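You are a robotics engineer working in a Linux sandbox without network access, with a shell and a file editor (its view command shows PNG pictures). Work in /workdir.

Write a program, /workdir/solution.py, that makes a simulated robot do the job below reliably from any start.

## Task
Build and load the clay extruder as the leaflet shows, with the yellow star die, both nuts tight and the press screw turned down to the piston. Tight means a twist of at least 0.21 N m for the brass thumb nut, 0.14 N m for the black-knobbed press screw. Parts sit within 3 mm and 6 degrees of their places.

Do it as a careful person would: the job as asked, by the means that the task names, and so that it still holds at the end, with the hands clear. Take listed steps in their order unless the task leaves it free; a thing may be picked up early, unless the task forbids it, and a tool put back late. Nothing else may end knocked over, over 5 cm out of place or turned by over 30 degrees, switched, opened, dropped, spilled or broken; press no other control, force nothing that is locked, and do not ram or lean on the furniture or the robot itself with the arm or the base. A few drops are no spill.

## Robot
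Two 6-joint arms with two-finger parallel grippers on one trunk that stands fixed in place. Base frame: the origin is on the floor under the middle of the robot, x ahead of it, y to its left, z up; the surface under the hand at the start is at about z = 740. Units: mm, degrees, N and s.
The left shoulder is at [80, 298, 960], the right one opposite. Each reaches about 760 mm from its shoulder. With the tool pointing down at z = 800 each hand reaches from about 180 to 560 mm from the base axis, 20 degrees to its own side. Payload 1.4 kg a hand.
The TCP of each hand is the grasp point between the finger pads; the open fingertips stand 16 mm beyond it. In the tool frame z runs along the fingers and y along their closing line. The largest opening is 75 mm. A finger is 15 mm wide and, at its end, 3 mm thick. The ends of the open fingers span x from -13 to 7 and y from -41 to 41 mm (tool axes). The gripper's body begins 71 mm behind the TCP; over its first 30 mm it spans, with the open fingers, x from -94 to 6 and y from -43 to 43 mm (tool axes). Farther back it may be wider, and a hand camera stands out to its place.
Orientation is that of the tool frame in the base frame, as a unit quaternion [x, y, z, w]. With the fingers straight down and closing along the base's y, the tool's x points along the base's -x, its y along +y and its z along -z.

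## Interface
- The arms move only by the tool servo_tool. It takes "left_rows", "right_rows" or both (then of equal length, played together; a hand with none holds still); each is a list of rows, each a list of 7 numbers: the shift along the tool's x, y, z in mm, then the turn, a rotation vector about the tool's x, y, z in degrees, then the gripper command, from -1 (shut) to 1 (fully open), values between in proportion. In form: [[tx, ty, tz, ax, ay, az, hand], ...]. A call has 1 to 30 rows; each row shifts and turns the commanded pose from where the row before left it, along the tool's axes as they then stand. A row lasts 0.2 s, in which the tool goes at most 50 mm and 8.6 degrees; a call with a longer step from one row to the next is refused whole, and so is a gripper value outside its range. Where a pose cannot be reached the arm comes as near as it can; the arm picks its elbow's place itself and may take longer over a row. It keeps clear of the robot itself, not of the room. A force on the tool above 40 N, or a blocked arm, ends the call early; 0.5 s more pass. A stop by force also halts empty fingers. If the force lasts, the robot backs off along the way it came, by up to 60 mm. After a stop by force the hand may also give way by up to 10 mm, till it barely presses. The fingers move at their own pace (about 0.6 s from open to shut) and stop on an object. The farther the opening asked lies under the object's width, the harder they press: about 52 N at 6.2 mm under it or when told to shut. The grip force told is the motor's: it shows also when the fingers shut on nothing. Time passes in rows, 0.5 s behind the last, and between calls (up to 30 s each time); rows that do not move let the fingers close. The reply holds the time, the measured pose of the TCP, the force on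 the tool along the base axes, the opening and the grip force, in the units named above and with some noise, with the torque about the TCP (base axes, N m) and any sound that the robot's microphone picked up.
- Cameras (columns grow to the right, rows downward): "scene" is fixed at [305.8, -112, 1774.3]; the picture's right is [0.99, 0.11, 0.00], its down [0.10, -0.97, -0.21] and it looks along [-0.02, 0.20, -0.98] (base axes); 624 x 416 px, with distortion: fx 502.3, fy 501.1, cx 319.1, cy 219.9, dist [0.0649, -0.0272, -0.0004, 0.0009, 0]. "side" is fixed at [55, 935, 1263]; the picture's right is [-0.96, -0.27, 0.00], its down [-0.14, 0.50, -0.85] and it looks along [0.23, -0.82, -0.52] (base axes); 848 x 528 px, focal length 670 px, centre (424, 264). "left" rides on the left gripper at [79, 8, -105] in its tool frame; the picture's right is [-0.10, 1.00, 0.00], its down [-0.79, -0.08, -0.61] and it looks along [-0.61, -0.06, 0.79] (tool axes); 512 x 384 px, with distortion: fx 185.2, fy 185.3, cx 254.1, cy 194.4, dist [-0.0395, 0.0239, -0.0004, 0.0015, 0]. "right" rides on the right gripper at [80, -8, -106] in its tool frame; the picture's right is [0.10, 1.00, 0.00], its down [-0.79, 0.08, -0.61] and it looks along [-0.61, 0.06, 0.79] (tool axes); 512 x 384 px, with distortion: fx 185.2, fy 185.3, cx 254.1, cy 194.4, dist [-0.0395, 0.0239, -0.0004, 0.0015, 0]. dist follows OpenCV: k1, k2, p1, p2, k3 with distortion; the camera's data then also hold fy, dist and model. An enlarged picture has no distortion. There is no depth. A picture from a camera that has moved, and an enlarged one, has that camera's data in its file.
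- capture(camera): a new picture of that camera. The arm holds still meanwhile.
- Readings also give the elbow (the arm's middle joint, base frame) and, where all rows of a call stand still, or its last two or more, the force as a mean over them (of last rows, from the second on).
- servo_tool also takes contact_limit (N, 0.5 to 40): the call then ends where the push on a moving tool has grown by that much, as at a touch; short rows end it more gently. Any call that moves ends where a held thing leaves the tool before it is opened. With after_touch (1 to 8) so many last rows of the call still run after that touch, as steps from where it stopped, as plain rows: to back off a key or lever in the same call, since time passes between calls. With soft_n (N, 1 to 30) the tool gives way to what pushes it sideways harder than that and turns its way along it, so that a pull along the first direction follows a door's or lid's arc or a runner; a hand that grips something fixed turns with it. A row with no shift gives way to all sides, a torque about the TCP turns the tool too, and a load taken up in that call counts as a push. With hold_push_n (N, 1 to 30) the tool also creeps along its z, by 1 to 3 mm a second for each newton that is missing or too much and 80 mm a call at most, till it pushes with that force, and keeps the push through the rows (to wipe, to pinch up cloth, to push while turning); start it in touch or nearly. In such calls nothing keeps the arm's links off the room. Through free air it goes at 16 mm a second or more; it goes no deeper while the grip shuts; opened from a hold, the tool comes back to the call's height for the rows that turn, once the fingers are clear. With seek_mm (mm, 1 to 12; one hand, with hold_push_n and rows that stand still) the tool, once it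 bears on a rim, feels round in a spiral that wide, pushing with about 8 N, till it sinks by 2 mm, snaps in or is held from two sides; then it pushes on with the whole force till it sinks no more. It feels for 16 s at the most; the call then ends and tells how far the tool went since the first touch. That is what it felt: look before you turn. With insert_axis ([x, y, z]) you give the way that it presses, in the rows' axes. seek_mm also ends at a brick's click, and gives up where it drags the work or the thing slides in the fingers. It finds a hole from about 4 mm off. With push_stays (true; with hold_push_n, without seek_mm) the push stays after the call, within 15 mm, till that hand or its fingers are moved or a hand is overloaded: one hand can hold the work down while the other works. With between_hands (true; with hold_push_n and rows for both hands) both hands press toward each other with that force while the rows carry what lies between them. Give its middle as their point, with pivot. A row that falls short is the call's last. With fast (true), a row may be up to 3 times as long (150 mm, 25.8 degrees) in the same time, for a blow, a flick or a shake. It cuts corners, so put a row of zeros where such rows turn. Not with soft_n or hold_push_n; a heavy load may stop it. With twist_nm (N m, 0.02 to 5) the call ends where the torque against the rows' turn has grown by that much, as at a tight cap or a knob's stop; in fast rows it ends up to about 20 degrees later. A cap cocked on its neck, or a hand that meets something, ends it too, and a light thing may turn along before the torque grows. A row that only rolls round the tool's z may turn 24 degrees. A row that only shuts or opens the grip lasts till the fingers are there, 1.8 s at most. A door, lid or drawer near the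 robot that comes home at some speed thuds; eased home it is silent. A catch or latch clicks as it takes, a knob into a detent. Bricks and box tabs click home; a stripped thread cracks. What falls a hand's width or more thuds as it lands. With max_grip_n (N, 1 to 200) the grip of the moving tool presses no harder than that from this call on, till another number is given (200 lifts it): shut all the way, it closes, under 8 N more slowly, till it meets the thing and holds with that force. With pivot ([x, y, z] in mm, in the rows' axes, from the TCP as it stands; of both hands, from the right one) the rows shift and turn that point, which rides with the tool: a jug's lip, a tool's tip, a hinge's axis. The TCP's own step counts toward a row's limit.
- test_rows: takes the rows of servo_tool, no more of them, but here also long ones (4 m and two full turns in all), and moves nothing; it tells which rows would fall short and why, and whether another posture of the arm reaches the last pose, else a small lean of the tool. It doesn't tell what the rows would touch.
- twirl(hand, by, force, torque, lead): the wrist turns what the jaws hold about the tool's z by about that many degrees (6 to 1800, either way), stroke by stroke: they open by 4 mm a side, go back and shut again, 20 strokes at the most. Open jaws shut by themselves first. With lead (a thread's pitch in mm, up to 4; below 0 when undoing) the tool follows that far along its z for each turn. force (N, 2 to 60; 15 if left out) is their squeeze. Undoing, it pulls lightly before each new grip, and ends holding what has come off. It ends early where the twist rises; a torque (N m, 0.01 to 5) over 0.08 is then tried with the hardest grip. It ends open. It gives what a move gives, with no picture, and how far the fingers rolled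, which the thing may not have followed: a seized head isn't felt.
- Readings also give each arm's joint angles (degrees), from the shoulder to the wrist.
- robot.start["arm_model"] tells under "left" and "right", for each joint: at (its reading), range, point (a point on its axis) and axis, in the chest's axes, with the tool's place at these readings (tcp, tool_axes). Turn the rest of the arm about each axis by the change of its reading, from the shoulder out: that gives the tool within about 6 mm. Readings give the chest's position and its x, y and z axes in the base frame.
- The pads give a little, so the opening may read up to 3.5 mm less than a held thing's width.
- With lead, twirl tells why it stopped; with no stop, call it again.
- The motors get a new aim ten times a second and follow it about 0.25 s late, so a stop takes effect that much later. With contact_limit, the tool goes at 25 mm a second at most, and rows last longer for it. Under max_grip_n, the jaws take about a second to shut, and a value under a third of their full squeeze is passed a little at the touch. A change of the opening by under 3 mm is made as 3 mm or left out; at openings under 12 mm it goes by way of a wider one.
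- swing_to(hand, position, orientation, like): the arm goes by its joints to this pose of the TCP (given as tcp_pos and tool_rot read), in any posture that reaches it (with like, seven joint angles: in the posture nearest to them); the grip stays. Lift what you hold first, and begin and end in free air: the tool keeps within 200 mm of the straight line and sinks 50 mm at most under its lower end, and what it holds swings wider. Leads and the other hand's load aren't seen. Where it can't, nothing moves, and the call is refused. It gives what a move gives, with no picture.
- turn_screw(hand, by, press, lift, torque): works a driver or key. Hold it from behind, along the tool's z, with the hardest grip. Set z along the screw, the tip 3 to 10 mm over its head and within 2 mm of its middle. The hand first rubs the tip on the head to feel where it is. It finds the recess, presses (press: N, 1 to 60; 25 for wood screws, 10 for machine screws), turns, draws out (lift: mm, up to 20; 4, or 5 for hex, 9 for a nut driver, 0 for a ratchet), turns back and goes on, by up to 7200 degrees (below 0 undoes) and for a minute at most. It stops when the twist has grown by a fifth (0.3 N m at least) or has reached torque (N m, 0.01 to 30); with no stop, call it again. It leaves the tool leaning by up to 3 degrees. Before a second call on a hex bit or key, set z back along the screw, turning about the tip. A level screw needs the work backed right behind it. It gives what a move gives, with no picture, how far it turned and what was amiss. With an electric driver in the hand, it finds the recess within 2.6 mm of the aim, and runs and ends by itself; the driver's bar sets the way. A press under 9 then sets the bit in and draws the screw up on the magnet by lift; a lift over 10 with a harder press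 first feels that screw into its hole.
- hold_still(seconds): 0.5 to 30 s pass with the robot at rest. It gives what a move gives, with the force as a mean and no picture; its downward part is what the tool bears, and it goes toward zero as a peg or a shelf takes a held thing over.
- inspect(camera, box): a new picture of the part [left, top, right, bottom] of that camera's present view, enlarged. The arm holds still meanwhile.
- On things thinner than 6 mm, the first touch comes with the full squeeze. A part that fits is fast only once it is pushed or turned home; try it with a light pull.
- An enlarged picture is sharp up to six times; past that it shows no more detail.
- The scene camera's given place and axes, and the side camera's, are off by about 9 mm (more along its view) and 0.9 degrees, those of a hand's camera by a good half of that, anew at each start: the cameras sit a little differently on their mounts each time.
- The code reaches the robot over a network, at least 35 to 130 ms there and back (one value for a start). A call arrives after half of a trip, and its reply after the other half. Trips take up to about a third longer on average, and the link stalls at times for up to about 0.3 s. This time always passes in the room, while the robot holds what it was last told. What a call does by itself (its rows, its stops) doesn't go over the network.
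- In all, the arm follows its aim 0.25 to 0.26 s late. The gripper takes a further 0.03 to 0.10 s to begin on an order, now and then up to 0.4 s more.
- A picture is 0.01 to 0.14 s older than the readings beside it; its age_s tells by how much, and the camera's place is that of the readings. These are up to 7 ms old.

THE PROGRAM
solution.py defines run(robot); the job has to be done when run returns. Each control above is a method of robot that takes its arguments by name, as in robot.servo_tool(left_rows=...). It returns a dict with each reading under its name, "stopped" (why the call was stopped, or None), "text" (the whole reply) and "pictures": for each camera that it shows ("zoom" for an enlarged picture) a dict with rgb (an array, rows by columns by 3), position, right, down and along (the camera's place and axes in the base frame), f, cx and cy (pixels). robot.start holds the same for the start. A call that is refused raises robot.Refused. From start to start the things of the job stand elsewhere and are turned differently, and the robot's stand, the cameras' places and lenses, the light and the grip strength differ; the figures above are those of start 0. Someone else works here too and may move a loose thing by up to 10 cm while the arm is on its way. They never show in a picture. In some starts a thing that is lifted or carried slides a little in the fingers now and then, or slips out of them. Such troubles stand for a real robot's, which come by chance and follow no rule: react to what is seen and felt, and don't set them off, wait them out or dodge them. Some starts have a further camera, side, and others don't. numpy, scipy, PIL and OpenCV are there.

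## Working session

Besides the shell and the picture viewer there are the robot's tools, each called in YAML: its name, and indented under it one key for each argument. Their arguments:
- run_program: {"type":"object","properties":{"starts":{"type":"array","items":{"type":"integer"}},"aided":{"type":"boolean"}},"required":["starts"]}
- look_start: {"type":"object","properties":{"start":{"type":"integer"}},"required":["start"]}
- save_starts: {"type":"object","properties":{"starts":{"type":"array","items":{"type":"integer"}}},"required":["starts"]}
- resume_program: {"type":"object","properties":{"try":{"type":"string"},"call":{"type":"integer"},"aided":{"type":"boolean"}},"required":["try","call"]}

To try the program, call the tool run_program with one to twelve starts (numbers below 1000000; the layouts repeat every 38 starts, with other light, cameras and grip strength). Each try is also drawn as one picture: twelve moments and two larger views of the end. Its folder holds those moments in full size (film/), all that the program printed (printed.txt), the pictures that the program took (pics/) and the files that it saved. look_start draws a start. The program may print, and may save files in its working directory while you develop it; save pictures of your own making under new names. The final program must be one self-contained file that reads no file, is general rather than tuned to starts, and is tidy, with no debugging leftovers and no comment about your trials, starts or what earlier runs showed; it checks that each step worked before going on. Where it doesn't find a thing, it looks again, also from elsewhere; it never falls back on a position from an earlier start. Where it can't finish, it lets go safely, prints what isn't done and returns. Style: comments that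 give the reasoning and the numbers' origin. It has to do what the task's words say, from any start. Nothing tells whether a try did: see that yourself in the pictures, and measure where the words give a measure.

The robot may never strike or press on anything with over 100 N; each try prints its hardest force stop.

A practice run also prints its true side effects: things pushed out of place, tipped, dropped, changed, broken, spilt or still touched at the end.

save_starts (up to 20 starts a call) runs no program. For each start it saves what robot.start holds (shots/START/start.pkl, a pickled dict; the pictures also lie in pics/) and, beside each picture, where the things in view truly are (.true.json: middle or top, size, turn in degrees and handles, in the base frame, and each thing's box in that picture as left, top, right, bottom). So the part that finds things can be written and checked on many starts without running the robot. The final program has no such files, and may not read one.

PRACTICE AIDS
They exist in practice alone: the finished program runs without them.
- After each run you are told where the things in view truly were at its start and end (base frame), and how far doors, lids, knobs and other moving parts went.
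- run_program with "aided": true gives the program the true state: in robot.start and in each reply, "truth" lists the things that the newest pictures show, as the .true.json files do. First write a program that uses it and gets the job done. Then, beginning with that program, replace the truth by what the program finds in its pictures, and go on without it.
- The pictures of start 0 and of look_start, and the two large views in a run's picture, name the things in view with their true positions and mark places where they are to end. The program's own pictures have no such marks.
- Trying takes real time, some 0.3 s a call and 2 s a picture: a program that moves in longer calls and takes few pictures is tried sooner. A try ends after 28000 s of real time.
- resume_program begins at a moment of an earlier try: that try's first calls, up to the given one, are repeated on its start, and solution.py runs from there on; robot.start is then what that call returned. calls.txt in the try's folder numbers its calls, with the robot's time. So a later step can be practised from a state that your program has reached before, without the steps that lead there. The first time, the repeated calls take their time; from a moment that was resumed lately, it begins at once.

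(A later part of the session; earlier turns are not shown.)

```bash
cd /workdir && cat src/50_parts.py
```

```text
# ------------------------------------------------------------------ the parts

class Kind:
    """A kind of part: its shape, which has its origin in the middle of its foot, and how to grip it.

    The fingers close along y, on one of the widths in holds. Their tips reach down to one of
    the heights given with it, which leave the part's lower end free for what it goes into.
    The part looks the same in so many turns about its axis as alike says. Side is its
    lean when tipped over, and spin how much a turn about its axis shows in a picture.
    """

    def __init__(self, name, shape, colour, weight, holds, ends=None, alike=24, two_ended=False,
                 squeeze=200, offsets=(0,), side=90, centre=None, spin=.1, pitch=0, turning_grip=0, tight=0):
        self.name, self.shape, self.colour, self.weight, self.squeeze = name, shape, colour, weight, squeeze
        self.width, self.round, self.two_ended = max(holds), alike == 24, two_ended
        self.turns, self.side, self.spin = np.array([Rz(360 / alike * k) for k in range(alike)]), Rx(side), spin
        self.pitch, self.turning_grip, self.tight = pitch, turning_grip, tight
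        self.head = (shape.solids[0].low + shape.solids[0].high) / 2    # the middle of its bulk
        self.centre = self.head if centre is None else np.array([0, 0, centre])     # of its mass
        pads = []
        for (width, tips), tilt, x in product(holds.items(), np.arange(-120, 121, 7.5), offsets):
            # A tilt lets a corner of the fingertips dip lower.
            corner = np.radians(min(abs(tilt), 45))
            dip = (FINGER_Z[-1] - PADS[2]) * np.cos(corner) + FINGER_FRONT * np.sin(corner)
            for rank, tip in enumerate(tips):
                at, cost = shift(x, 0, tip + dip) @ Ry(-tilt) @ DOWN, rank + abs(x) / (2 if self.round else 20)
                pads.append((at, width, cost))
                if not two_ended and abs(tilt) <= 60:       # for a part that lies upside down
                    pads.append((self.flipped(np.eye(4)) @ at if width == self.width else at @ DOWN, width, cost + 2))
        if ends:
            pads += [(shift(0, ends[1], self.head[2]) @ Rx(90) @ Rz(yaw), ends[0], 5) for yaw in (0, 180)]
        grips = []
        for at, width, cost in pads:
            tool, hand = at @ shift(z=-PADS[2]), hand_balls(round(width) + 6)
            if ((shape.distance(apply(tool, hand[:, :3])) - hand[:, 3]).min() > 2.2
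                    and shape.distance(apply(at, [(0, 0, 2)]))[0] < 1):
                grips.append((tool, width, cost))
        self.grips, self.widths, self.grip_costs = map(np.array, zip(*grips))

    @cached_property
    def lies(self):
        """Ways in which the part may lie, some 20 degrees apart."""
        yaws = [0] if self.round else range(0, 360 // len(self.turns), 20)
        flat = [np.eye(4)] if self.two_ended else [np.eye(4), Rx(180)]
        return ([Rz(yaw) @ T for T in flat for yaw in yaws]
                + [Rz(yaw) @ self.side for yaw in range(0, 180 if self.two_ended else 360, 22)])

    def lies_like(self, place):
        """The ways of lying that could be mistaken for this one from afar."""
        axes = pose(place[:3, :3])
        ways = [axes] if self.two_ended else [axes, axes @ Rx(180)]
        return ways + [T for T in self.lies if self.round and lean(T) % 180 < 1 and norm(T[2] - axes[2]) > .1]

    @cached_property
    def inside(self):
        """Points all through the part's bulk."""
        bulk = self.shape.solids[0]
        points = np.random.default_rng(0).uniform(bulk.low, bulk.high, (300, 3))
        return points[np.all([bulk.distance(points) < -1, *(h.distance(points) > 1 for h in self.shape.holes)], 0)]

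    @cached_property
    def disc(self):
        """Level offsets from the part's middle that stay on the part."""
        a = np.arange(24) * np.pi / 12
        return self.width * np.c_[np.cos(a), np.sin(a), 0 * a] * np.tile([.15, .3, .45], 8)[:, None]

    def flipped(self, place):
        """The place with the part's bulk turned end for end."""
        return place @ shift(z=2 * self.head[2]) @ Rx(180)

    def alike(self, place):
        """All poses that come to the same as this one. Those of a tipped round part begin with its y level."""
        ends = [T for T in (place, self.flipped(place)) if lean(T) < 135] if self.two_ended else [place]
        if self.round and 8 < lean(place) < 172:
            ends = [T @ Rz(np.degrees(np.arctan2(-T[2, 1], -T[2, 0]))) for T in ends]
        return np.vstack([T @ self.turns for T in ends])


# A colour is a list of ranges of the three numbers in Survey.colours, measured in all kinds of
# light. Glare bleaches brass and clay, the piston's top is glossy, and steel mirrors anything.
ANY = [((-9, -9, -9), (9, 9, 9))]
PALE, DULL = [((-.15, -.15, -.22), (.17, .15, 9))], [((-.15, -.15, -9), (.17, .15, .1))]
BLACK = [((-.15, -.15, -9), (.25, .15, -.47))]
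YELLOW, RED = [((-.12, -9, -.15), (.14, -.04, 9))], [((.12, -.18, -.5), (9, .15, 9))]
BRASS = [((-.1, -9, -9), (.45, -.45, 9)), ((-.1, -9, .17), (.15, .03, 9))]
TERRACOTTA = [((.28, -.55, -.7), (.8, -.12, 9)), ((.1, -.55, .14), (.8, -.12, 9))]

TILE = Kind("white tile", tile_shape(), PALE, 1, {50: (4.5,)}, alike=4, two_ended=True)
HOLDER = Kind("die holder", holder_shape(), PALE, 2.3, {58: (2.2,)}, alike=2, offsets=range(-48, 29, 4))
DIE = Kind("yellow star die", puck_shape(23, 13, 1, 1), YELLOW, .4, {46: (6.2,)}, (13, 14), two_ended=True)
BARREL = Kind("barrel", barrel_shape(), ANY, 1.5, {55: (35, 44)}, (60, 22))
SLUG = Kind("clay slug", puck_shape(19, 40, 2.4, 2.7), TERRACOTTA, 1, {38: (24,)}, (40, 4), two_ended=True, squeeze=15)
PISTON = Kind("piston", puck_shape(19.3, 24, 1.3, 1.4), DULL, .4, {38.6: (13.5,)}, (24, 4), two_ended=True)
SPACER = Kind("spacer", spacer_shape(), ANY, .9, {15.6: (48, 57)}, two_ended=True, offsets=(0, 3, -3))
YOKE = Kind("yoke", yoke_shape(), RED, 4, {36: (2,)}, alike=2, offsets=(0, -20, 20))
NUT = Kind("thumb nut", nut_shape(), BRASS, .7, {29: (5, 2, -1, 7.5)}, (10, 15), pitch=1.25, turning_grip=30, tight=.48)
SCREW = Kind("press screw", screw_shape(), BLACK, .8, {44: (57, 54), 11: (32, 25)}, (14.3, 19.2), side=74, centre=42, spin=18,
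             pitch=1.75, turning_grip=16, tight=.36)

# The leaflet's steps. The heights follow from the parts' sizes: where a part's foot
# meets what it goes into or onto, where it is let go, and where it ends.
# Some go into a part that has play of its own, which is then measured, too.
Step = namedtuple("Step", "kind spot entry release seat into", defaults=[None])
STEPS = (Step(TILE, shift(), 12, 10, 10),
         Step(HOLDER, Rz(90), ROD_TOP, 42, 42),
         Step(DIE, shift(), 54, 50, 50, HOLDER),
         Step(BARREL, shift(), 63, 54, 54, DIE),
         Step(SLUG, shift(), 114, 92.5, 63, BARREL),
         Step(PISTON, shift(), 114, 103, 103, BARREL),
         *(Step(SPACER, shift(y=y), ROD_TOP, 54, 54) for y in RODS),
         Step(YOKE, Rz(90), ROD_TOP, 128, 128),
         *(Step(NUT, shift(y=y), ROD_TOP, 145.3, 138) for y in RODS),
         Step(SCREW, shift(), 143, 137.6, 127, YOKE))
LAST_STEP = {step.kind: step for step in STEPS}


class Part(Thing):
    def __init__(self, kind, place, perched=False):
        super().__init__(kind.shape, place)
        self.kind, self.perched = kind, perched       # perched: lying on what is built


def floor_under(points, stand):
    """The height of the table, the board or the stand's plate under each point."""
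    floor = TABLE
    for box, at in ((BOARD, np.eye(4)), (STAND.solids[0], stand.place)):
        off = abs((points - apply(at, (box.low + box.high) / 2)) @ at[:3, :2]) - (box.high - box.low)[:2] / 2
        inside = -np.maximum(off[..., 0], off[..., 1])
        # A step counts in full from 2.5 mm inside, since a part may lean against its side.
        floor = floor + (box.high[2] - box.low[2]) * np.clip(inside / 2.5, 0, 1)
    return floor


def settled(kind, place, stand, slack=.1):
    """The place after the part has tipped about its centre of mass till it can sink no further.
    It stays as it is while that centre lies less than the slack beyond its support."""
    centre = apply(place, kind.centre)
    axes = place[:3, :3]
    tips = np.array([(0, 0, 0, x, y, 0) for x in (0, -1, 1) for y in (0, -1, 1)])
    for size in (4, 1, .25):
        for _ in range(12):
            tried = twist(size * tips)[:, :3, :3] @ axes
            skin = (kind.shape.skin[::2] - kind.centre) @ tried.transpose(0, 2, 1) + centre
            lifts = (floor_under(skin, stand) - skin[..., 2]).max(1)
            least = (lifts + slack * np.radians(size * norm(tips))).argmin()
            axes = tried[least]
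            if least == 0:
                break
    return pose(axes, centre - axes @ kind.centre + (0, 0, lifts[least]))


def uneven(kind, place, stand):
    """Whether a part that lies about there may reach across a step of the floor."""
    skin = apply(place, kind.shape.skin[::5])
    return np.ptp(floor_under(skin + np.array([(4, 4, 0), (-4, -4, 0)])[:, None], stand)) > 1


def evidence(found):
    """Chance alone puts a quarter of the edge points on a step. Few things lie upside down."""
    return (found.score - .25) * found.count * (.8 if lean(found.pose) > 135 else 1)


def grid(low, high, step):
    """Points on a level grid, at the height of low."""
    return np.array([(x, y, low[2]) for x, y in product(*(np.arange(low[i], high[i], step) for i in (0, 1)))])


def best(pairs, count):
    """The poses of highest merit among pairs of merit and pose."""
    return [place for _, place in sorted(pairs, key=lambda pair: -pair[0])[:count]]


def locate(sight, kind, spot, lies, stand, on_top=True, tries=200, keep=3):
    """Fits a part that is seen toward the spot, lying in one of the given ways.

    The spot is the middle of the part's bulk or, if on_top and the part lies flat, of its top.
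    """
    shape, eye, to_camera = kind.shape, sight.camera[:3, 3], inv(sight.camera)

    def lay(place, point, through):
        """Slides the point along its line of sight till the part rests."""
        height = through[2]
        for _ in range(3):
            aim = eye + (through - eye) * (eye[2] - height) / (eye[2] - through[2])
            place = settled(kind, shift(*aim - apply(place, point)) @ place, stand, 4.5 if lean(place) % 180 < 1 else .1)
            height = apply(place, point)[2]
        return place

    def doubt(place, along, yaw):
        tilt = 3 if lean(place) % 180 > 1 and uneven(kind, place, stand) else 1
        level = inv(place) @ shift(*apply(place, kind.head))
        cov = carried(spread(along, along, tilt / 3, tilt, tilt, yaw), level) + spread(.05, .05)
        if kind.round:
            cov[5], cov[:, 5], cov[5, 5] = 0, 0, kind.spin ** 2
        return cov

    def search(place, slack):
        cov = doubt(place, slack, 9)
        if kind is SPACER and on_top and lean(place) > 45:     # a lying tube's spot may be either end
            cov[2, 2] += 25 ** 2
        merit, found = sight.search(shape, to_camera @ place, cov, tries=tries)
        return merit, sight.camera @ found

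    tops = [(on_top and lean(T) % 180 < 1) * T[2, :3] * (shape.solids[0].high - kind.head)[2] for T in lies]
    places = best([search(lay(T, kind.head + top, spot), 4) for T, top in zip(lies, tops)], keep)
    # Near a step, a few mm decide whether the part lies level or tips over it.
    tipped = []
    for place in places:
        head, known = apply(place, kind.head), [place]
        for offset in ((6, 6, 0), (-6, -6, 0), (6, -6, 0), (-6, 6, 0)) if uneven(kind, place, stand) else ():
            other = settled(kind, shift(*offset) @ place, stand)
            if all(norm(other[:3, 2] - T[:3, 2]) > .12 for T in known):
                known.append(other)
                tipped.append(search(other, 5))
    fits = []
    for place in places + best(tipped, keep):
        guess = lay(place, kind.head, apply(place, kind.head))
        guess = guess if norm(guess[:3, 2] - place[:3, 2]) < .2 else place
        fits.append(sight.find(shape, guess, doubt(guess, 2, 5), wide=not on_top))
    return max(fits, key=evidence)


class Relief:
    """The height of the highest known thing over each square of the bench. Nothing stays on a rod's tip."""

    LOW, STEP = np.array([-300, -600]), 2

    def __init__(self, things):
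        cells = np.indices((330, 600)).reshape(2, -1).T
        sky = np.c_[self.LOW + self.STEP * cells, np.full(len(cells), 500)]
        heights = np.full(len(cells), TABLE, np.float32)
        for thing in (GROUND, *things):
            near = np.flatnonzero(norm((sky - thing.middle)[:, :2]) < thing.shape.reach)
            start, way = apply(inv(thing.place), sky[near]), 1e-9 - thing.place[2:3, :3]
            for solid in thing.shape.solids:
                a, b = solid.span(start, way)
                for hole in thing.shape.holes:
                    c, d = hole.span(start, way)
                    a = np.where((c < a + .1) & (d > a), d, a)
                hit = (a < b - .1) & (solid.high[0] - solid.low[0] > 9)
                heights[near[hit]] = np.maximum(heights[near[hit]], 500 - a[hit])
        self.heights = cv2.erode(heights.reshape(330, 600), np.ones((3, 3)))    # a part may lean against a side

    def under(self, points):
        cells = np.clip(np.round((points[..., :2] - self.LOW) / self.STEP).astype(int), 0, (329, 599))
        return self.heights[cells[..., 0], cells[..., 1]]

    def drop(self, kind, axes, spots):
        """The poses of a part that is lowered over each spot, without turning, till it touches."""
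        skin = (kind.shape.skin[::len(kind.shape.skin) // 70] - kind.head) @ axes.T
        places = np.tile(pose(axes, -axes @ kind.head), (len(spots), 1, 1))
        places[:, :2, 3] += spots[:, :2]
        places[:, 2, 3] += (self.under(spots[:, None] + skin) - skin[:, 2]).max(1)
        return places

    def bears(self, kind, place):
        """Whether the part would stay so, since no tip of 10 degrees lets it sink by much."""
        tips = [Rz(yaw) @ Rx(10) @ Rz(-yaw) @ place for yaw in range(0, 360, 45)]
        heights = [apply(self.drop(kind, T[:3, :3], apply(place, [kind.head]))[0], kind.centre)[2] for T in (place, *tips)]
        return min(heights) > heights[0] - 1.5


def rummage(sights, kind, spots, relief):
    """Fits a part that may lie over any of the spots, at any slant and on top of anything; best fit first.

    In one picture so free a search may take other things' edges for the part's. Pictures
    from several sides agree only on the part itself.
    """
    shape, random = kind.shape, np.random.default_rng(0)
    bare = [Sight(sight.views, sight.camera, sight.doubt, []) for sight in sights]
    spots = spots[np.argsort(norm(spots - spots.mean(0)))]

    def likeliest(sights, places, blur):
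        merit = sum(sight.rate(shape, places, blur) for sight in sights)
        return merit.max(), places[merit.argmax()]

    def rested(place):
        return relief.drop(kind, place[:3, :3], apply(place, [kind.head]))[0]

    def doubt(place, along, tilt):
        cov = carried(spread(along, along, .7, tilt, tilt, tilt), inv(place) @ shift(*apply(place, kind.head)))
        if kind.round:
            cov[5], cov[:, 5], cov[5, 5] = 0, 0, kind.spin ** 2
        return cov

    slanted = [twist((0, 0, 0, *random.normal(size=3) * 15)) @ T for T in kind.lies * (12 if kind.round else 40)]
    ways = [T[:3, :3] for T in kind.lies + slanted] + list(Rotation.random(200, 0).as_matrix())
    found = [likeliest(bare, relief.drop(kind, axes, spots), 2.5) for axes in ways]
    for count, along, tilt, blur in ((60, 2, 5, 2), (40, 1.5, 3.5, 1.3), (20, 1, 2, .8), (10, .5, 1, .5)):
        draws = np.vstack([np.zeros(6), random.normal(size=(400, 6))])
        found = [likeliest(sights, T @ twist(draws @ np.linalg.cholesky(doubt(T, along, tilt)).T), blur)
                 for T in (rested(T) if blur > 1 else T for T in best(found, count))]
    fits = []
    for place in best(found, 6):
        if len(sights) == 1:    # one picture tells the distance poorly
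            place = sights[0].find(shape, rested(place), doubt(place, 2, 2), wide=True).pose
        seen = [sight.find(shape, place, doubt(place, 1, 2)) for sight in sights]
        count = sum(fit.count for fit in seen)
        score = sum(fit.score * fit.count for fit in seen) / max(count, 1)
        # An unsteady pose is less likely, but the part may lean on a rod.
        fits.append(Fit(kind.flipped(place) if kind.two_ended and lean(place) > 90 else place, seen[0].cov,
                        score * (1 if relief.bears(kind, place) else .8), count / len(seen)))
    return sorted(fits, key=evidence, reverse=True)
```

```bash
cd /workdir && cat src/60_plan.py src/70_scene.py
```

```text
# ------------------------------------------------------------------- planning

RIM, SHALLOW = 4.5, 4.5
STROKE = 120
HOVER = 45      # the hand waits this far above a grip, which leaves the fingertips above any part


def gap(arm, q, things, width=None, held=None, enough=30):
    """The room round the arm, and the thing in its hand (tool's frame), at these readings."""
    frames = arm.model.shoulder @ links(q + arm.model.zero)
    balls = arm_balls(frames, arm.width if width is None else width)
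    if held:
        skin = apply(frames[6] @ held.place, held.shape.skin)
        balls = np.vstack([balls, np.c_[skin, np.zeros(len(skin))]])
    return clearance(balls, things, enough)


def strain(q):
    """A cost for postures near the joints' ends, with a stretched elbow or a bent wrist."""
    cost = (np.maximum(15 - room(q), 0) / 6) ** 2 + (q[..., 4] / 45) ** 2 + (q[..., 5] / 120) ** 2
    return np.where(room(q) > 4, cost + (np.minimum(q[..., 2] + 30, 0) / 20) ** 2, np.inf)


class Site:
    """All ways in which one arm can hold a part at a place and lift it straight up by rise.

    Costs start as those of the posture alone; the slow test for room is added
    only for the grips that come into question.
    """

    def __init__(self, arm, kind, place, rise, things, free=False, play=None, turns=0, slant=60):
        self.arm, self.kind, self.place, self.rise, self.things = arm, kind, place, rise, things
        self.widths = kind.widths + (play or (3 if free else 7))
        self.tools = kind.alike(place)[None] @ kind.grips[:, None]
        self.low, self.high = (arm.rough_joints(shift(z=z) @ self.tools) for z in (0, rise))
        self.costs = (strain(self.low) + strain(self.high)) / 2
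        self.turns = np.arange(turns + 1)
        self.costs = np.mean([np.roll(self.costs, k, 1) for k in self.turns], 0)
        tilts = np.degrees(np.arccos(np.clip(-self.tools[..., 2, 2], -1, 1)))
        self.costs += (tilts / slant) ** 2
        self.costs[tilts > (100 if free else 61)] = np.inf      # beyond that, the hand's back strikes the table
        self.tested = np.zeros(self.costs.shape, bool)

    def test(self, grip, k):
        low, width = self.low[grip, k], self.widths[grip]
        least = 10
        if gap(self.arm, low, [GROUND], width) < 1:
            least = 0
        for q in self.low[grip, k - self.turns[1:]]:
            least = min(least, gap(self.arm, q, self.things, width, enough=10))
        for share in np.linspace(0, 1, 2 + int(self.rise / 35)):
            if least > 1:
                q = self.arm.rough_joints(shift(z=share * self.rise) @ self.tools[grip, k])
                least = min(least, gap(self.arm, q, self.things, width, enough=10))
        self.costs[grip, k] += ((10 - least) / 4) ** 2 if least > 1 else np.inf
        self.tested[grip, k] = True


Leg = namedtuple("Leg", "cost arm grip start end")


def best_leg(start, end, limit=np.inf):
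    """The cheapest grip that serves at both sites, or None if none costs less than the limit."""
    while start.arm is end.arm:
        totals = start.kind.grip_costs + start.costs.min(1) + end.costs.min(1)
        grip = totals.argmin()
        if totals[grip] >= limit:
            return None
        ends = [(site, site.costs[grip].argmin()) for site in (start, end)]
        untested = [(site, k) for site, k in ends if not site.tested[grip, k]]
        if not untested:
            return Leg(totals[grip], start.arm, grip, *(site.tools[grip, k] for site, k in ends))
        untested[0][0].test(grip, untested[0][1])


def best_stroke(site, grips, steps):
    """The grip and first heading with which the arm most easily turns a part by steps of 15 degrees."""
    runs = (np.arange(24)[:, None] - np.arange(steps + 1)) % 24
    while True:
        totals = site.kind.grip_costs[grips, None] + 2 * site.costs[grips][:, runs].mean(-1)
        row, first = np.unravel_index(totals.argmin(), totals.shape)
        if totals[row, first] == np.inf:
            return None
        untested = [k for k in runs[first] if not site.tested[grips[row], k]]
        if not untested:
            return totals[row, first], grips[row], 15 * first
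        site.test(grips[row], untested[0])


def free_path(arm, goal, things, held=None, margin=20):
    """Waypoints to the goal that keep the margin, or near the ends what room the ends have."""
    ends = np.array([arm.q, goal])
    gaps = np.array([gap(arm, q, things, held=held) for q in ends])

    def clear(a, b):
        line = np.linspace(a, b, int(abs(b - a).max() / 1.5) + 2)
        for q in line[np.random.default_rng(0).permutation(len(line))]:
            needed = min(margin, (gaps - 2 + .7 * abs(q - ends).max(1)).min())
            if gap(arm, q, things, held=held, enough=margin) < needed:
                return False
        return True

    if clear(*ends):
        return [goal]
    # Leaning the upper arm back and raising the forearm takes the hand up and in.
    lifts = [size * np.array(way) for size in (0, 4, 8, 13, 20, 30, 45)
             for way in ((0, -1, 0, 1, 0, 0), (0, -1, 1, 0, 0, 0), (0, -.3, -.7, 1, 0, 0), (0, -1, 0, 0, 0, 0))][3:]
    lifts += list(np.random.default_rng(0).normal(size=(24, 6)) * (6, 15, 15, 15, 10, 10))
    vias = [[q + lift for lift in lifts if room(q + lift) > 1 and clear(q, q + lift)] for q in ends]
    pairs = [(a, b) for a in vias[0] for b in vias[1]]
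    for a, b in sorted(pairs, key=lambda pair: norm(pair - ends).sum()):
        if clear(a, b):
            return [a, b, goal]
    raise Setback("no free way was found")


# ------------------------------------------------------------ the scene camera

def top_view(view, camera, height, low, high, step):
    """The picture redrawn on a level plane; rows run along x and columns along y."""
    x, y = np.meshgrid(np.arange(low[0], high[0], step), np.arange(low[1], high[1], step), indexing="ij")
    pixels = view.project(apply(inv(camera), np.stack([x, y, 0 * x + height], -1)))
    return view.sample(view.rgb, pixels), view.shows(pixels)


def find_bench(robot):
    """The scene camera's pose and the robot's base frame, both in the stand's frame."""
    view = zoom(robot, "scene")
    given = camera_place(robot.start["pictures"]["scene"])
    height = 740 - TABLE    # the task gives the table's height
    image, _ = top_view(view, given, height, (100, -700), (900, 700), 4)
    hue, saturation, _ = cv2.split(cv2.cvtColor(image, cv2.COLOR_RGB2HSV))
    wood = ((hue > 6) & (hue < 23) & (saturation > 45)).astype(np.uint8)
    wood = cv2.morphologyEx(wood, cv2.MORPH_OPEN, np.ones((7, 7)))
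    outlines = cv2.findContours(wood, cv2.RETR_EXTERNAL, cv2.CHAIN_APPROX_SIMPLE)[0]
    if not outlines:
        raise Setback("the board is not in view")
    corners = cv2.boxPoints(cv2.minAreaRect(max(outlines, key=cv2.contourArea)))[:, ::-1] * 4 + (100, -700)
    across = min(corners[1] - corners[0], corners[2] - corners[1], key=norm)
    fits = []
    for flip in (0, 180):
        stand = shift(*corners.mean(0), height) @ Rz(np.degrees(np.arctan2(*across[::-1])) + flip) @ shift(45)
        sight = Sight([view], inv(stand) @ given, spread(9, .9), [])    # the task's figures
        fits.append((sight.find(BENCH, np.eye(4), spread(8, 12, 5, .1, .1, 1), wide=True), stand))
    found, stand = max(fits, key=lambda pair: pair[0].score)
    if found.score < .35:
        raise Setback("the stand is not in view")
    base = inv(found.pose) @ inv(stand)
    level = shift(*base[:2, 3], -height) @ Rz(heading(base))
    middle = apply(inv(base), (0, 0, 0))
    return base @ given, shift(*-apply(level, middle)[:2]) @ level


def within(colours, ranges):
    return np.any([((colours > low) & (colours < high)).all(-1) for low, high in ranges], 0)


class Survey:
    """The bench as the scene camera shows it in enlarged tiles, joined into one top view."""

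    LOW, HIGH, STEP, LEVEL = np.array([-225, -555]), np.array([320, 555]), 1.5, 8
    WOOD = (.19, -.27, 0)       # the board's colour in white light

    def __init__(self, views, camera, stand):
        self.views, self.camera, self.stand = views, camera, stand
        drawn = [top_view(v, camera, self.LEVEL, self.LOW, self.HIGH, self.STEP) for v in views]
        whole, self.shown = drawn[0]
        self.image, glare = whole.astype(np.float32), whole.max(2) > 250
        for tile, shown in drawn[1:]:       # each tile has its own exposure
            if shown.any():
                self.image[shown] = tile[shown] * np.median((whole[shown, 1] + 1.) / (tile[shown, 1] + 1.))
                glare[shown] = tile[shown].max(1) > 250
        cells = np.indices(self.shown.shape).transpose(1, 2, 0)
        self.points = np.dstack([self.LOW + self.STEP * cells, np.full(self.shown.shape, self.LEVEL)])
        self.board = ((self.points > BOARD.low) & (self.points < BOARD.high))[..., :2].all(-1)
        # A colour is the logarithms of red over green, of blue over green and of the brightness.
        logs = np.log(self.image + 8)
        colours = np.dstack([logs[..., ::2] - logs[..., 1:2], logs.max(2)])
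        self.colours = colours - np.median(colours[self.board & self.shown], 0) + self.WOOD
        self.colours[glare, 2] = 1
        self.spots = self.find_rings() + self.find_darkest()

    def mask(self, colour):
        return within(self.colours, colour) & self.shown

    def blobs(self, mask, least):
        """The outlines of those patches of the mask that are at least so long."""
        mask = cv2.morphologyEx(mask.astype(np.uint8), cv2.MORPH_OPEN, np.ones((3, 3)))
        outlines = cv2.findContours(mask, cv2.RETR_EXTERNAL, cv2.CHAIN_APPROX_NONE)[0]
        return [self.points[o[:, 0, 1], o[:, 0, 0]] for o in sorted(outlines, key=cv2.contourArea, reverse=True)
                if min(cv2.minAreaRect(o)[1]) * self.STEP > 20 and max(cv2.minAreaRect(o)[1]) * self.STEP > least]

    def find_rings(self):
        """Places that are ringed by an outline of a part's size."""
        tone = np.sqrt(cv2.GaussianBlur(self.image, (0, 0), .7) + 10)
        gx, gy = (cv2.Sobel(tone, cv2.CV_32F, *d) / 4 for d in ((1, 0), (0, 1)))
        share = self.shown / ((gx * gx + gy * gy).sum(2) + .6)
        even, odd = (gx * gx - gy * gy).sum(2) * share, 2 * (gx * gy).sum(2) * share
        v, u = np.mgrid[-26:27, -26:27]
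        angle, ringed = 2 * np.arctan2(v, u), 0
        for radius in (8, 14, 19, 25):
            ring = np.exp(-.5 * ((np.hypot(u, v) * self.STEP - radius) / 3) ** 2)
            ring /= ring.sum()
            ringed = np.maximum(ringed, cv2.filter2D(even, -1, ring * np.cos(angle))
                                + cv2.filter2D(odd, -1, ring * np.sin(angle)))
        peaks = (ringed == cv2.dilate(ringed, np.ones((15, 15)))) & (ringed > .24) & self.shown
        return list(self.points[peaks])

    def find_darkest(self):
        """The middles of the darkest patches that are as wide as the knob's edge."""
        dark = np.where(self.mask(DULL), -self.colours[..., 2], 0).astype(np.float32)
        dark = cv2.GaussianBlur(cv2.morphologyEx(dark, cv2.MORPH_OPEN, np.ones((6, 6))), (0, 0), 4)
        dark -= .5 * cv2.GaussianBlur(dark, (0, 0), 16)
        peaks = (dark == cv2.dilate(dark, np.ones((21, 21)))) & (dark > .2) & self.mask(BLACK)
        return list(self.points[peaks][np.argsort(-dark[peaks])[:8]])

    def along_sight(self, points, height):
        eye = self.camera[:3, 3]
        return eye + (points - eye) * (eye[2] - height) / (eye[2] - points[..., 2:])

    def claim(self, thing, lowest=TABLE, margin=1):
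        """Drops the spots that a known thing accounts for."""
        heights = np.arange(lowest, apply(thing.place, thing.shape.corners)[:, 2].max() + 3, 3)[:, None]
        self.spots = [s for s in self.spots if thing.distance(self.along_sight(s, heights)).min() > margin]

    def share(self, colour, points):
        """How many of the points show that colour."""
        cells = np.round((self.along_sight(points, self.LEVEL)[:, :2] - self.LOW) / self.STEP).astype(int)
        return within(self.colours[tuple(np.clip(cells, 0, np.array(self.shown.shape) - 1).T)], colour).mean()

    def sight(self, spot, hiders=()):
        seen = apply(inv(self.camera), spot)
        view = min(self.views[1:], key=lambda v: (abs(v.project(seen) - v.size / 2) - v.size / 2).max() / v.f)
        return Sight([view], self.camera, spread(.1, .02), hiders)

    def find_part(self, kind, spots, lies, hiders, others):
        """The likeliest fit of a part that lies in one of these ways, or None."""
        fits = []
        for spot in spots:
            if self.share(kind.colour, spot + kind.disc) > .2:
                found = locate(self.sight(spot, hiders), kind, spot, lies, self.stand)
                inside = apply(found.pose, kind.inside)
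                if self.share(kind.colour, inside) > .4 and all((t.distance(inside) < 0).mean() < .1 for t in others):
                    fits.append(found)
        return max(fits, key=evidence, default=None)

    def find_parts(self, kinds, hiders):
        """Most parts stand upright and are found at once; the rest are sought in any position."""
        parts, left, all_spots = [], sorted(kinds, key=lambda kind: -kind.shape.reach), self.spots
        for upright, anywhere, enough in ((True, False, .55), (True, True, .6), (False, False, .33)):
            for kind in [k for k in left if k is not SCREW or not upright]:
                lies = [T for T in kind.lies if lean(T) < 1 or not upright]
                spots = all_spots if anywhere else self.spots
                found = self.find_part(kind, spots, lies, hiders, hiders + parts)
                if found and found.score > enough:
                    parts.append(Part(kind, found.pose))
                    self.claim(parts[-1])
                    left.remove(kind)
        return parts

    def find_clutter(self):
        """The leaflet, the dies of other colours, and a box round each heap of cloth."""
        clutter = []
        for points in self.blobs(self.mask([((-9, -9, -9), (9, -.16, 9))]) & ~self.board, 80):
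            low, high = points.min(0), points.max(0)
            clutter.append(Thing(Shape(Box(*(high - low)[:2] / 2 + 8, TABLE, 120, *(low + high)[:2] / 2))))
        for points in self.blobs(self.mask([((-9, -9, -.5), (-.17, 0, 9)), ((-9, .09, -.5), (-.07, 9, 9))]), 35):
            clutter.append(Thing(DIE.shape, shift(*points.mean(0)[:2])))
        for points in self.blobs(self.mask([((-.2, -.2, -.1), (.2, .2, 9))]) & ~self.board, 250)[:1]:
            foot = points[points[:, 0] < points[:, 0].min() + 80]
            guess = shift(foot[:, 0].min() + 20, foot[:, 1].min() / 2 + foot[:, 1].max() / 2, TABLE) @ LEAFLET_LEAN
            sight = Sight(self.views[:1], self.camera, spread(.1, .02), [])
            cov = carried(spread(15, 20, .5, .1, .5, 6), inv(LEAFLET_LEAN))
            clutter.append(Thing(LEAFLET, sight.find(LEAFLET, guess, cov, wide=True).pose))
        return clutter
```

```bash
cd /workdir && sed -n 1,380p src/80_job.py
```

```text
# -------------------------------------------------------------------- the job

class Job:
    def __init__(self, robot):
        self.robot = robot
        self.arms = [Arm(robot, name) for name in SHOULDERS]
        self.fixtures = [Thing(PLATFORM), Thing(Shape(Box(400, 900, 700, 905, x=600)))]
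        self.loose, self.built, self.clutter, self.doubted = [], [], [], []
        self.leg, self.inserting = None, False     # how the part in the hand was taken

    def things(self, but=None):
        return [t for t in (*self.fixtures, *self.clutter, *self.loose, *self.built) if t is not but]

    def travel(self, arm, goal, margin=20):
        path = free_path(arm, goal, [GROUND, *self.things()], arm.held, margin)
        if len(path) == 1:
            arm.go(goal, pace=28 if arm.held else 42)
        else:
            arm.follow(path, pace=28 if arm.held else 42)

    def park(self, arm):
        """Swings the arm out to its side, clear of the other arm and of the scene camera's view."""
        goal = np.array([85 if arm.name == "left" else -85, -5, 12, -14, 0, 0])
        if abs(goal - arm.q).max() > 5:
            self.travel(arm, goal)

    def only(self, arm):
        for other in self.arms:
            if other is not arm:
                self.park(other)

    def find_bench(self):
        for arm in sorted(self.arms, key=lambda arm: -abs(arm.tool[1, 3])):
            self.park(arm)
        self.scene_camera, self.base = find_bench(self.robot)
        self.fixtures = [Thing(Shape(BLOCK)), Thing(PLATFORM, self.base)]
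        self.stand = Thing(STAND)
        self.built = [self.stand]
        for arm in self.arms:
            arm.model.given_shoulder = self.base @ SHOULDERS[arm.name]
            arm.model.update()

    def lookouts(self, arm, points):
        """Random postures from which the hand's camera sees all the points, each with the room round it."""
        toward = apply(inv(arm.model.shoulder), points.mean(0))
        middle = np.array([np.degrees(np.arctan2(toward[1], toward[0])), 30, 10, -17, 0, 0])
        for q in middle + np.random.default_rng(1).uniform(-1, 1, (2500, 6)) * (35, 40, 45, 33, 30, 80):
            q[3] -= q[1] + q[2]     # drawn as the hand's pitch
            seen = apply(inv(arm.model.frames(q, 0)[6] @ arm.model.mount), points)
            # The hand camera sees 54 degrees to the sides and 46 up; the fingers fill its lower part.
            if (room(q) > 10 and (abs(seen[:, 0]) < seen[:, 2]).all() and norm(seen.mean(0)) < 520
                    and (abs(seen[:, 1] + .25 * seen[:, 2]) < .6 * seen[:, 2]).all()):
                yield q, gap(arm, q, [GROUND, *self.things()], enough=80)

    def calibrate(self, arm):
        """Looks at the stand from postures that tell most about the arm's errors."""
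        self.only(arm)
        postures = [(q, room_left, arm.model.camera(q, 0)[1]) for q, room_left in self.lookouts(arm, STAND.corners)]
        for _ in range(min(14, len(postures))):
            known = len(arm.model.records)
            if known >= 8:
                return
            margin = 35 if known else 75    # before the first picture the hand may be 40 mm off

            def worth(posture):
                q, room_left, slopes = posture
                gain = np.linalg.slogdet(arm.model.REST + slopes @ arm.model.cov @ slopes.T)[1]
                return gain - abs(q - arm.q).max() / 50 - 100 * (room_left < margin)

            q = postures.pop(int(np.argmax([worth(p) for p in postures])))[0]
            self.travel(arm, q, margin=30 if known else 60)
            sight = arm.look(self.loose, None, Shape(Box(75, 110, 0, ROD_TOP + 20)).corners)
            found = sight.find_camera(wide=known < 4)
            if found.score > .4 and found.count > 30:
                gained = np.linalg.inv(found.cov) - np.linalg.inv(sight.doubt)
                arm.model.learn(arm.q, arm.trail, found.pose, gained)
        raise Setback(f"the {arm.name} camera does not find the stand")

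    def missing(self):
        """The kinds of the parts that are neither built in nor known to lie about."""
        kinds = [step.kind for step in STEPS]
        for part in (*self.built[1:], *self.loose):
            kinds.remove(part.kind)
        return kinds

    def doubts(self, spot):
        """How often a close look has missed a part at that spot."""
        return sum(norm((spot - other)[:2]) < 12 for other in self.doubted)

    def survey(self, wanted=None):
        """Finds all loose things anew. For a wanted part that the scene camera misses, the hands look round."""
        for arm in self.arms:
            self.park(arm)
        tiles = [Shape(Box(120, 110, TABLE, 40, x, y)).corners for y in range(-400, 401, 200) for x in (-120, 100)]
        survey = Survey([zoom(self.robot, "scene"), *map(self.scene_view, tiles)], self.scene_camera, self.stand)
        self.clutter = survey.find_clutter()
        self.loose = [part for part in self.loose if part.perched]
        self.add_parts(survey)
        for base in (self.stand, self.fixtures[0]):
            if wanted in self.missing():
                self.seek_on(base, wanted, survey)
        for x, y in product((-90, 130), (0, 200, -200, 400, -400)):
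            if wanted not in self.missing() or any(part.kind is wanted for part in self.loose):
                return
            self.look_round(self.arms[y < 0], x, y)

    def scene_view(self, points):
        return zoom(self.robot, "scene", apply(inv(self.scene_camera), points), 1)

    def view_from(self, arm, eye, region):
        """Brings the hand's camera as near to the eye point as it gets with the region in view, if at all."""
        postures = [q for q, room_left in self.lookouts(arm, region) if room_left > 40]
        if postures:
            self.only(arm)
            self.travel(arm, min(postures, key=lambda q: norm(arm.model.camera(q, 0)[0][:3, 3] - eye)))
        return bool(postures)

    def look_round(self, arm, x, y):
        """Seeks the missing parts about a spot, with a hand's camera from straight above."""
        region = Shape(Box(100, 100, TABLE, 0, x, y)).corners
        if self.view_from(arm, (x, y, 300), region):
            quarters = [(region + corner * (1, 1, 0) + (0, 0, 20)) / 2 for corner in region[region[:, 2] == 0]]
            sight = arm.look([], None, *quarters)
            self.add_parts(Survey(sight.views, sight.camera, self.stand))

    def seek_on(self, base, kind, survey):
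        """Seeks a part that may have landed on the base or against it, from above and from both sides."""
        things, region, relief = self.things(), base.surround(25), Relief(self.things())
        spots = grid(region.min(0), region.max(0), 4.5)
        spots[:, 2] = relief.under(spots) + 10
        spots = spots[[survey.share(kind.colour, spot + kind.disc) > .3 for spot in spots]]
        if len(spots) == 0:
            return
        region = Shape(Box(*np.ptp(spots, axis=0)[:2] / 2 + 30, 0, spots[:, 2].max() + 30,
                           *(spots.min(0) + spots.max(0))[:2] / 2)).corners
        sights = [Sight([self.scene_view(region)], self.scene_camera, spread(.7, .02), things)]
        for arm, side in zip(self.arms, (1, -1)):
            if self.view_from(arm, base.middle * (1, 1, 0) + (-140, 150 * side, 340), region):
                sights.append(arm.look([GROUND, *things], region))
        fits = rummage(sights, kind, spots, relief)
        say('SEEK', kind.name, len(spots), len(sights), [(round(float(f.score), 2), round(f.count), apply(f.pose, kind.head).round(), round(lean(f.pose))) for f in fits[:4]], dump(locals()))
        for found in fits:
            part = Part(kind, found.pose, perched=True)
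            if (found.score > .33 and self.doubts(part.middle) < 2
                    and survey.share(kind.colour, apply(part.place, kind.inside)) > .4):
                # A slug that has fallen into the barrel is where it belongs, and can't be taken out.
                home = kind is SLUG and self.built[-1].distance(part.middle[None]) < -5
                (self.built if home else self.loose).append(part)
                return

    def add_parts(self, survey):
        for thing in self.things():
            survey.claim(thing, 20 if thing is self.stand else TABLE)
        # What has twice proved to be no part is passed over.
        survey.spots = [spot for spot in survey.spots if self.doubts(spot) < 2]
        self.loose += survey.find_parts(self.missing(), [self.fixtures[0], *self.built, *self.loose])
        say('SURVEY', [(p.kind.name, p.place[:3, 3].round(), round(lean(p.place))) for p in self.loose], len(self.clutter))

    def stack_before(self, step):
        """The parts of all earlier steps, at their seats."""
        number = next(n for n, other in enumerate(STEPS) if other is step)
        return [Thing(s.kind.shape, self.stand.place @ s.spot @ shift(z=s.seat)) for s in STEPS[:number]]

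    def route(self, part, step, aside=False):
        """The first leg of the cheapest way to the seat and whether it is the only one, or None.

        A part that is only moved aside for now must stay within reach when its step comes.
        """
        kind, things = part.kind, self.things(part)
        starts = [Site(arm, kind, part.place, self.lift_for(kind, part.place), things) for arm in self.arms]
        things = things + (self.stack_before(step) if aside else [])
        ends = []
        # At the end of the arms' reach no grip clears the rods all the way, and the holder must slide the rest.
        for arm, early in product(self.arms, (0, 14, 28) if kind is HOLDER else (0,)):
            height = step.release + early
            ends.append(Site(arm, kind, self.stand.place @ step.spot @ shift(z=height), max(ROD_TOP + 12 - height, 25),
                             things, free=True, turns=2 * bool(kind.pitch), slant=30))
            ends[-1].costs += early / 2
        best, least = None, 40
        for start, end in () if aside else product(starts, ends):
            if leg := best_leg(start, end, least):
                best, least = (leg, True), leg.cost
        detour = None
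        for place in self.free_spots(part, things) if least > 14 else ():
            stops = [Site(arm, kind, place, self.lift_for(kind, place), things) for arm in self.arms]
            for start, stop in zip(starts, stops):
                if first := best_leg(start, stop, least - 9):
                    for again, end in product(stops, ends):
                        if second := best_leg(again, end, least - 8 - first.cost):
                            best, least = (first, False), first.cost + second.cost + 8
                    if lean(part.place) > 45:       # a tipped part may need a third leg
                        detour = min(detour or (np.inf,), (first.cost + lean(place) / 10, first, False),
                                     key=lambda way: way[0])
        return best or (detour and detour[1:])

    def over_stand(self, place):
        return (abs(apply(inv(self.stand.place), place[:3, 3])[:2]) < STAND.high[:2] + 5).all()

    def lift_for(self, kind, place):
        """How far a part must be lifted before it may be carried off, or the hand to be clear of it."""
        heights = apply(place, kind.shape.corners)[:, 2]
        return max(HOVER, np.ptp(heights) - 60, (ROD_TOP + 10 - heights.min()) * self.over_stand(place))

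    def free_spots(self, part, things):
        """Places on the board, well clear of all else, where a part could be laid down."""
        kind = part.kind
        rests = [] if kind is SCREW else [Rz(yaw) for yaw in range(0, 1 if kind.round else 180, 45)]
        if kind.round and lean(part.place) > 45:
            rests += [Rz(yaw) @ kind.side for yaw in range(0, 180 if kind.two_ended else 360, 45)]
        if kind in (HOLDER, YOKE) and lean(part.place) > 135:       # it is turned over by way of its end
            rests = [Rz(yaw) @ Ry(90) for yaw in range(0, 360, 45)]
        for rest in rests:
            rest = settled(kind, shift(-120) @ rest, self.stand)
            for x, y in product((-160, -120, -80, -10, 60), range(-270, 271, 60)):
                place = shift(*(x, y) - apply(rest, kind.head)[:2]) @ rest
                skin = apply(place, kind.shape.skin[::3])
                if (BOARD.distance(skin * (1, 1, 0) - (0, 0, 6)).max() < -5 and norm(place[:3, 3] - part.place[:3, 3]) > 60
                        and clearance(np.c_[skin, 0 * skin[:, 0]], things) > 18):
                    yield place

    def slide(self, arm, T, stride=25):
        """Takes the tool straight up or down to T, in strides that each correct the one before.
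        A way up ends with the arm's reach. Returns by how much the tool stays below its goal."""
        start = arm.tool
        while T[2, 3] > start[2, 3] and room(arm.rough_joints(T)) < 3:
            T = shift(z=-3) @ T
        n = int(np.ceil(norm((T - start)[:3, 3]) / stride))
        for k in range(1, n + 1):
            arm.go(arm.joints(shift(z=(start[2, 3] - T[2, 3]) * (1 - k / n)) @ T), pace=12)
        return T[2, 3] - arm.tool[2, 3]

    def lift(self, arm, rise):
        """Takes the hand straight up. A short first stride tells if it is caught, before it drags anything."""
        start = arm.tool
        for height in (12, rise) if rise > 14 else (12,):
            if all(self.slide(arm, shift(z=height) @ start) > 8 for _ in range(2)):
                arm.relax()
                raise Stuck(f"the {arm.name} hand is caught")

    def look_at(self, arm, thing, margin=12):
        return arm.look([GROUND, *self.things()], thing.surround(margin))

    def measure(self, arm, part):
        """Measures a loose part with the hand's camera."""
        kind, sight, head = part.kind, self.look_at(arm, part, 22), apply(part.place, part.kind.head)
        sight.hiders.remove(part)
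        if part.perched:
            found = sight.find(kind.shape, part.place, spread(3, 3, 1.5, 3, 3, 3), wide=True)
        else:
            found = locate(sight, kind, head, kind.lies_like(part.place), self.stand, on_top=False, tries=600)
        say('  measure', kind.name, found.score, found.count, apply(found.pose, kind.head) - head, lean(found.pose))
        # A poor fit may only be due to the light, if the part has been found there again.
        enough = (.25 if kind.round else .45) * (.6 if self.doubts(part.middle) else 1)
        if found.score < enough + .25:
            askew = rummage([sight], kind, grid(head - 18, head + 19, 3), Relief(self.things(part)))[0]
            say('  askew', askew.score, askew.count, apply(askew.pose, kind.head) - head, lean(askew.pose))
            if askew.score > max(found.score + .06, enough + .15) and evidence(askew) > evidence(found):
                found = askew
        if found.score < enough:
            self.doubted.append(part.middle)
            self.loose.remove(part)
            raise Setback(f"the {kind.name} is not where it was")
        part.place = found.pose

    def pick(self, part, leg):
        """Takes the part and lifts it, unless a close look shows that the grip must be planned anew."""
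        arm, kind, grip = leg.arm, part.kind, part.kind.grips[leg.grip]
        width, lift = kind.widths[leg.grip], self.lift_for(kind, part.place)
        self.only(arm)
        arm.opening = min(75, width + (7 if self.over_stand(part.place) else 24))
        self.travel(arm, arm.joints(shift(z=lift) @ leg.start))
        if self.over_stand(part.place):
            self.slide(arm, shift(z=HOVER) @ leg.start)
        self.measure(arm, part)
        tools = kind.alike(part.place) @ grip
        tool = tools[norm((tools - leg.start)[:, :3, :3].reshape(-1, 9)).argmin()]
        change, q, things = untwist(inv(leg.start) @ tool), arm.rough_joints(tool), self.things(part)
        if norm(change[:3]) > 15 or norm(change[3:]) > 12 or room(q) < 1 or gap(arm, q, things, width + 7) < 0:
            self.back_off(arm)
            return False
        opening = arm.opening = max((min(75, width + extra) for extra in (18, 14, 10, 7)),
                                    key=lambda w: min(gap(arm, q, things, w), (w - width) / 2))
        self.slide(arm, shift(z=HOVER - 15) @ tool)
        arm.settle(shift(z=HOVER - 15) @ tool, (2.5, 2, 5))
        self.slide(arm, shift(z=1) @ tool, 15)
        arm.settle(tool, (2.5, 2, 1.3))
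        off = untwist(inv(arm.tool) @ tool)
        arm.grip(0, max_grip_n=kind.squeeze)
        say('  gripped', width, arm.width, off)
        if not arm.grips(width):
            arm.grip(opening)
            raise Setback(f"the fingers missed the {kind.name}")
        self.loose.remove(part)
        # The flat pads have centred the part between them and turned it square.
        arm.held, part.place = part, twist(off * (1, 0, 1, 0, 1, 0)) @ inv(grip)
        self.leg, self.gripped = leg._replace(start=tool), part.place
        self.lift(arm, lift)
        return True

    def check_hand(self, arm):
        """Measures how the part sits in the fingers, since it may have slid or dropped."""
        part, tool = arm.held, arm.tool
        if not arm.grips(part.kind.widths[self.leg.grip]):
            raise Setback(f"the {part.kind.name} slipped out of the fingers")
        seen = Thing(part.shape, tool @ part.place)
        sight = arm.look([*self.things(), seen], seen.surround(10))
        sight.doubt = spread(.1, .03)
        pads = inv(self.gripped) @ shift(*PADS)
        snug = carried(spread(.4, 1, .4, .7, 1.5, .8), pads) + spread(.01, .01, .01, .01, .01, part.kind.spin)
        # A round part may roll a little between the pads as they close, but it keeps its height.
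        along = np.cross(pads[:3, 1], (0, 0, 1))
        snug[:3, :3] += np.outer(along, along) * (1.5 if part.kind.round else .5) ** 2
        slid = snug + carried(spread(4, .1, 4, .1, 6, .1), pads)
        still, moved = (sight.find(part.shape, tool @ self.gripped, cov, seen, wide=True) for cov in (snug, slid))
        found = moved if moved.score > still.score + .04 else still
        say('  hand', arm.width, still.score, moved.score, untwist(inv(tool) @ found.pose @ inv(self.gripped)), 'foot', (inv(tool) @ found.pose - part.place)[:3, 3])
        part.place = inv(tool) @ found.pose
        if found is moved:
            self.gripped = part.place

    def let_go(self, arm):
        """Opens only as far as there is room: between the rods, fingers would wedge and lift the stand."""
        arm.relax()
        widths = [min(75, arm.width + 1.5 + extra) for extra in (12, 9, 6, 4.5, 3)]
        arm.grip(next((w for w in widths if gap(arm, arm.q, self.things(), w) > 2), widths[-1]))
        arm.held = None

    def leave(self, arm):
        """Lets the held part go where it is, on the stand."""
        part, place = arm.held, arm.tool @ arm.held.place
        self.let_go(arm)
        part.place, part.perched = place, True
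        self.loose.append(part)

    def set_down(self, arm, tool):
        """Lays the held part down where it would lie if it sat in the planned grip at this tool pose."""
        part = arm.held
        place = tool @ inv(part.kind.grips[self.leg.grip])
        lift = self.lift_for(part.kind, place)
        self.travel(arm, arm.joints(shift(z=lift) @ tool))
        self.check_hand(arm)
        tool = self.aim(arm, tool, place)
        self.slide(arm, shift(z=4) @ tool)
        arm.bear(tool, (0, 0, -1), part.middle, 4)
        self.let_go(arm)
        part.place, part.perched = place, part.perched and self.over_stand(place)
        self.loose.append(part)
        self.slide(arm, shift(z=lift) @ tool)

    def take(self, part, step, aside=False):
        """Makes one leg with the part or, if others bar the way, moves the nearest of those aside.
        Tells whether the part is now held in a grip that serves at its seat."""
        for other in sorted(self.loose, key=lambda other: norm(other.middle - part.middle))[:4]:
            way = self.route(part, step, aside) if other is part else self.route(other, LAST_STEP[other.kind], True)
            if way:
                leg, direct = way
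                say('ROUTE', other.kind.name, leg.arm.name, leg.cost, other.kind.widths[leg.grip], untwist(other.kind.grips[leg.grip] @ DOWN), leg.end[:3, 3], direct)
                if not self.pick(other, leg):
                    return False
                if not direct:
                    self.set_down(leg.arm, leg.end)
                return direct
        raise Setback(f"no grip takes the {part.kind.name} to its place")

    def hemmed_in(self, part):
        """Whether the stack will have grown in the way of every easy grip when the part is due."""
        things = [*self.fixtures, *self.clutter, self.stand, *self.stack_before(LAST_STEP[part.kind])]
        sites = [Site(arm, part.kind, part.place, HOVER, things) for arm in self.arms]
        return norm((part.middle - self.stand.middle)[:2]) < 220 and not any(best_leg(s, s, 14) for s in sites)

    def clear_ahead(self, step):
        for part in [part for part in self.loose if part.kind is not step.kind]:
            for _ in range(3):
                if self.hemmed_in(part):
                    self.take(part, LAST_STEP[part.kind], aside=True)

    def fetch(self, step):
        """Gets a part into a grip that serves at its seat, laying it down on the way if need be."""
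        for _ in range(7):
```

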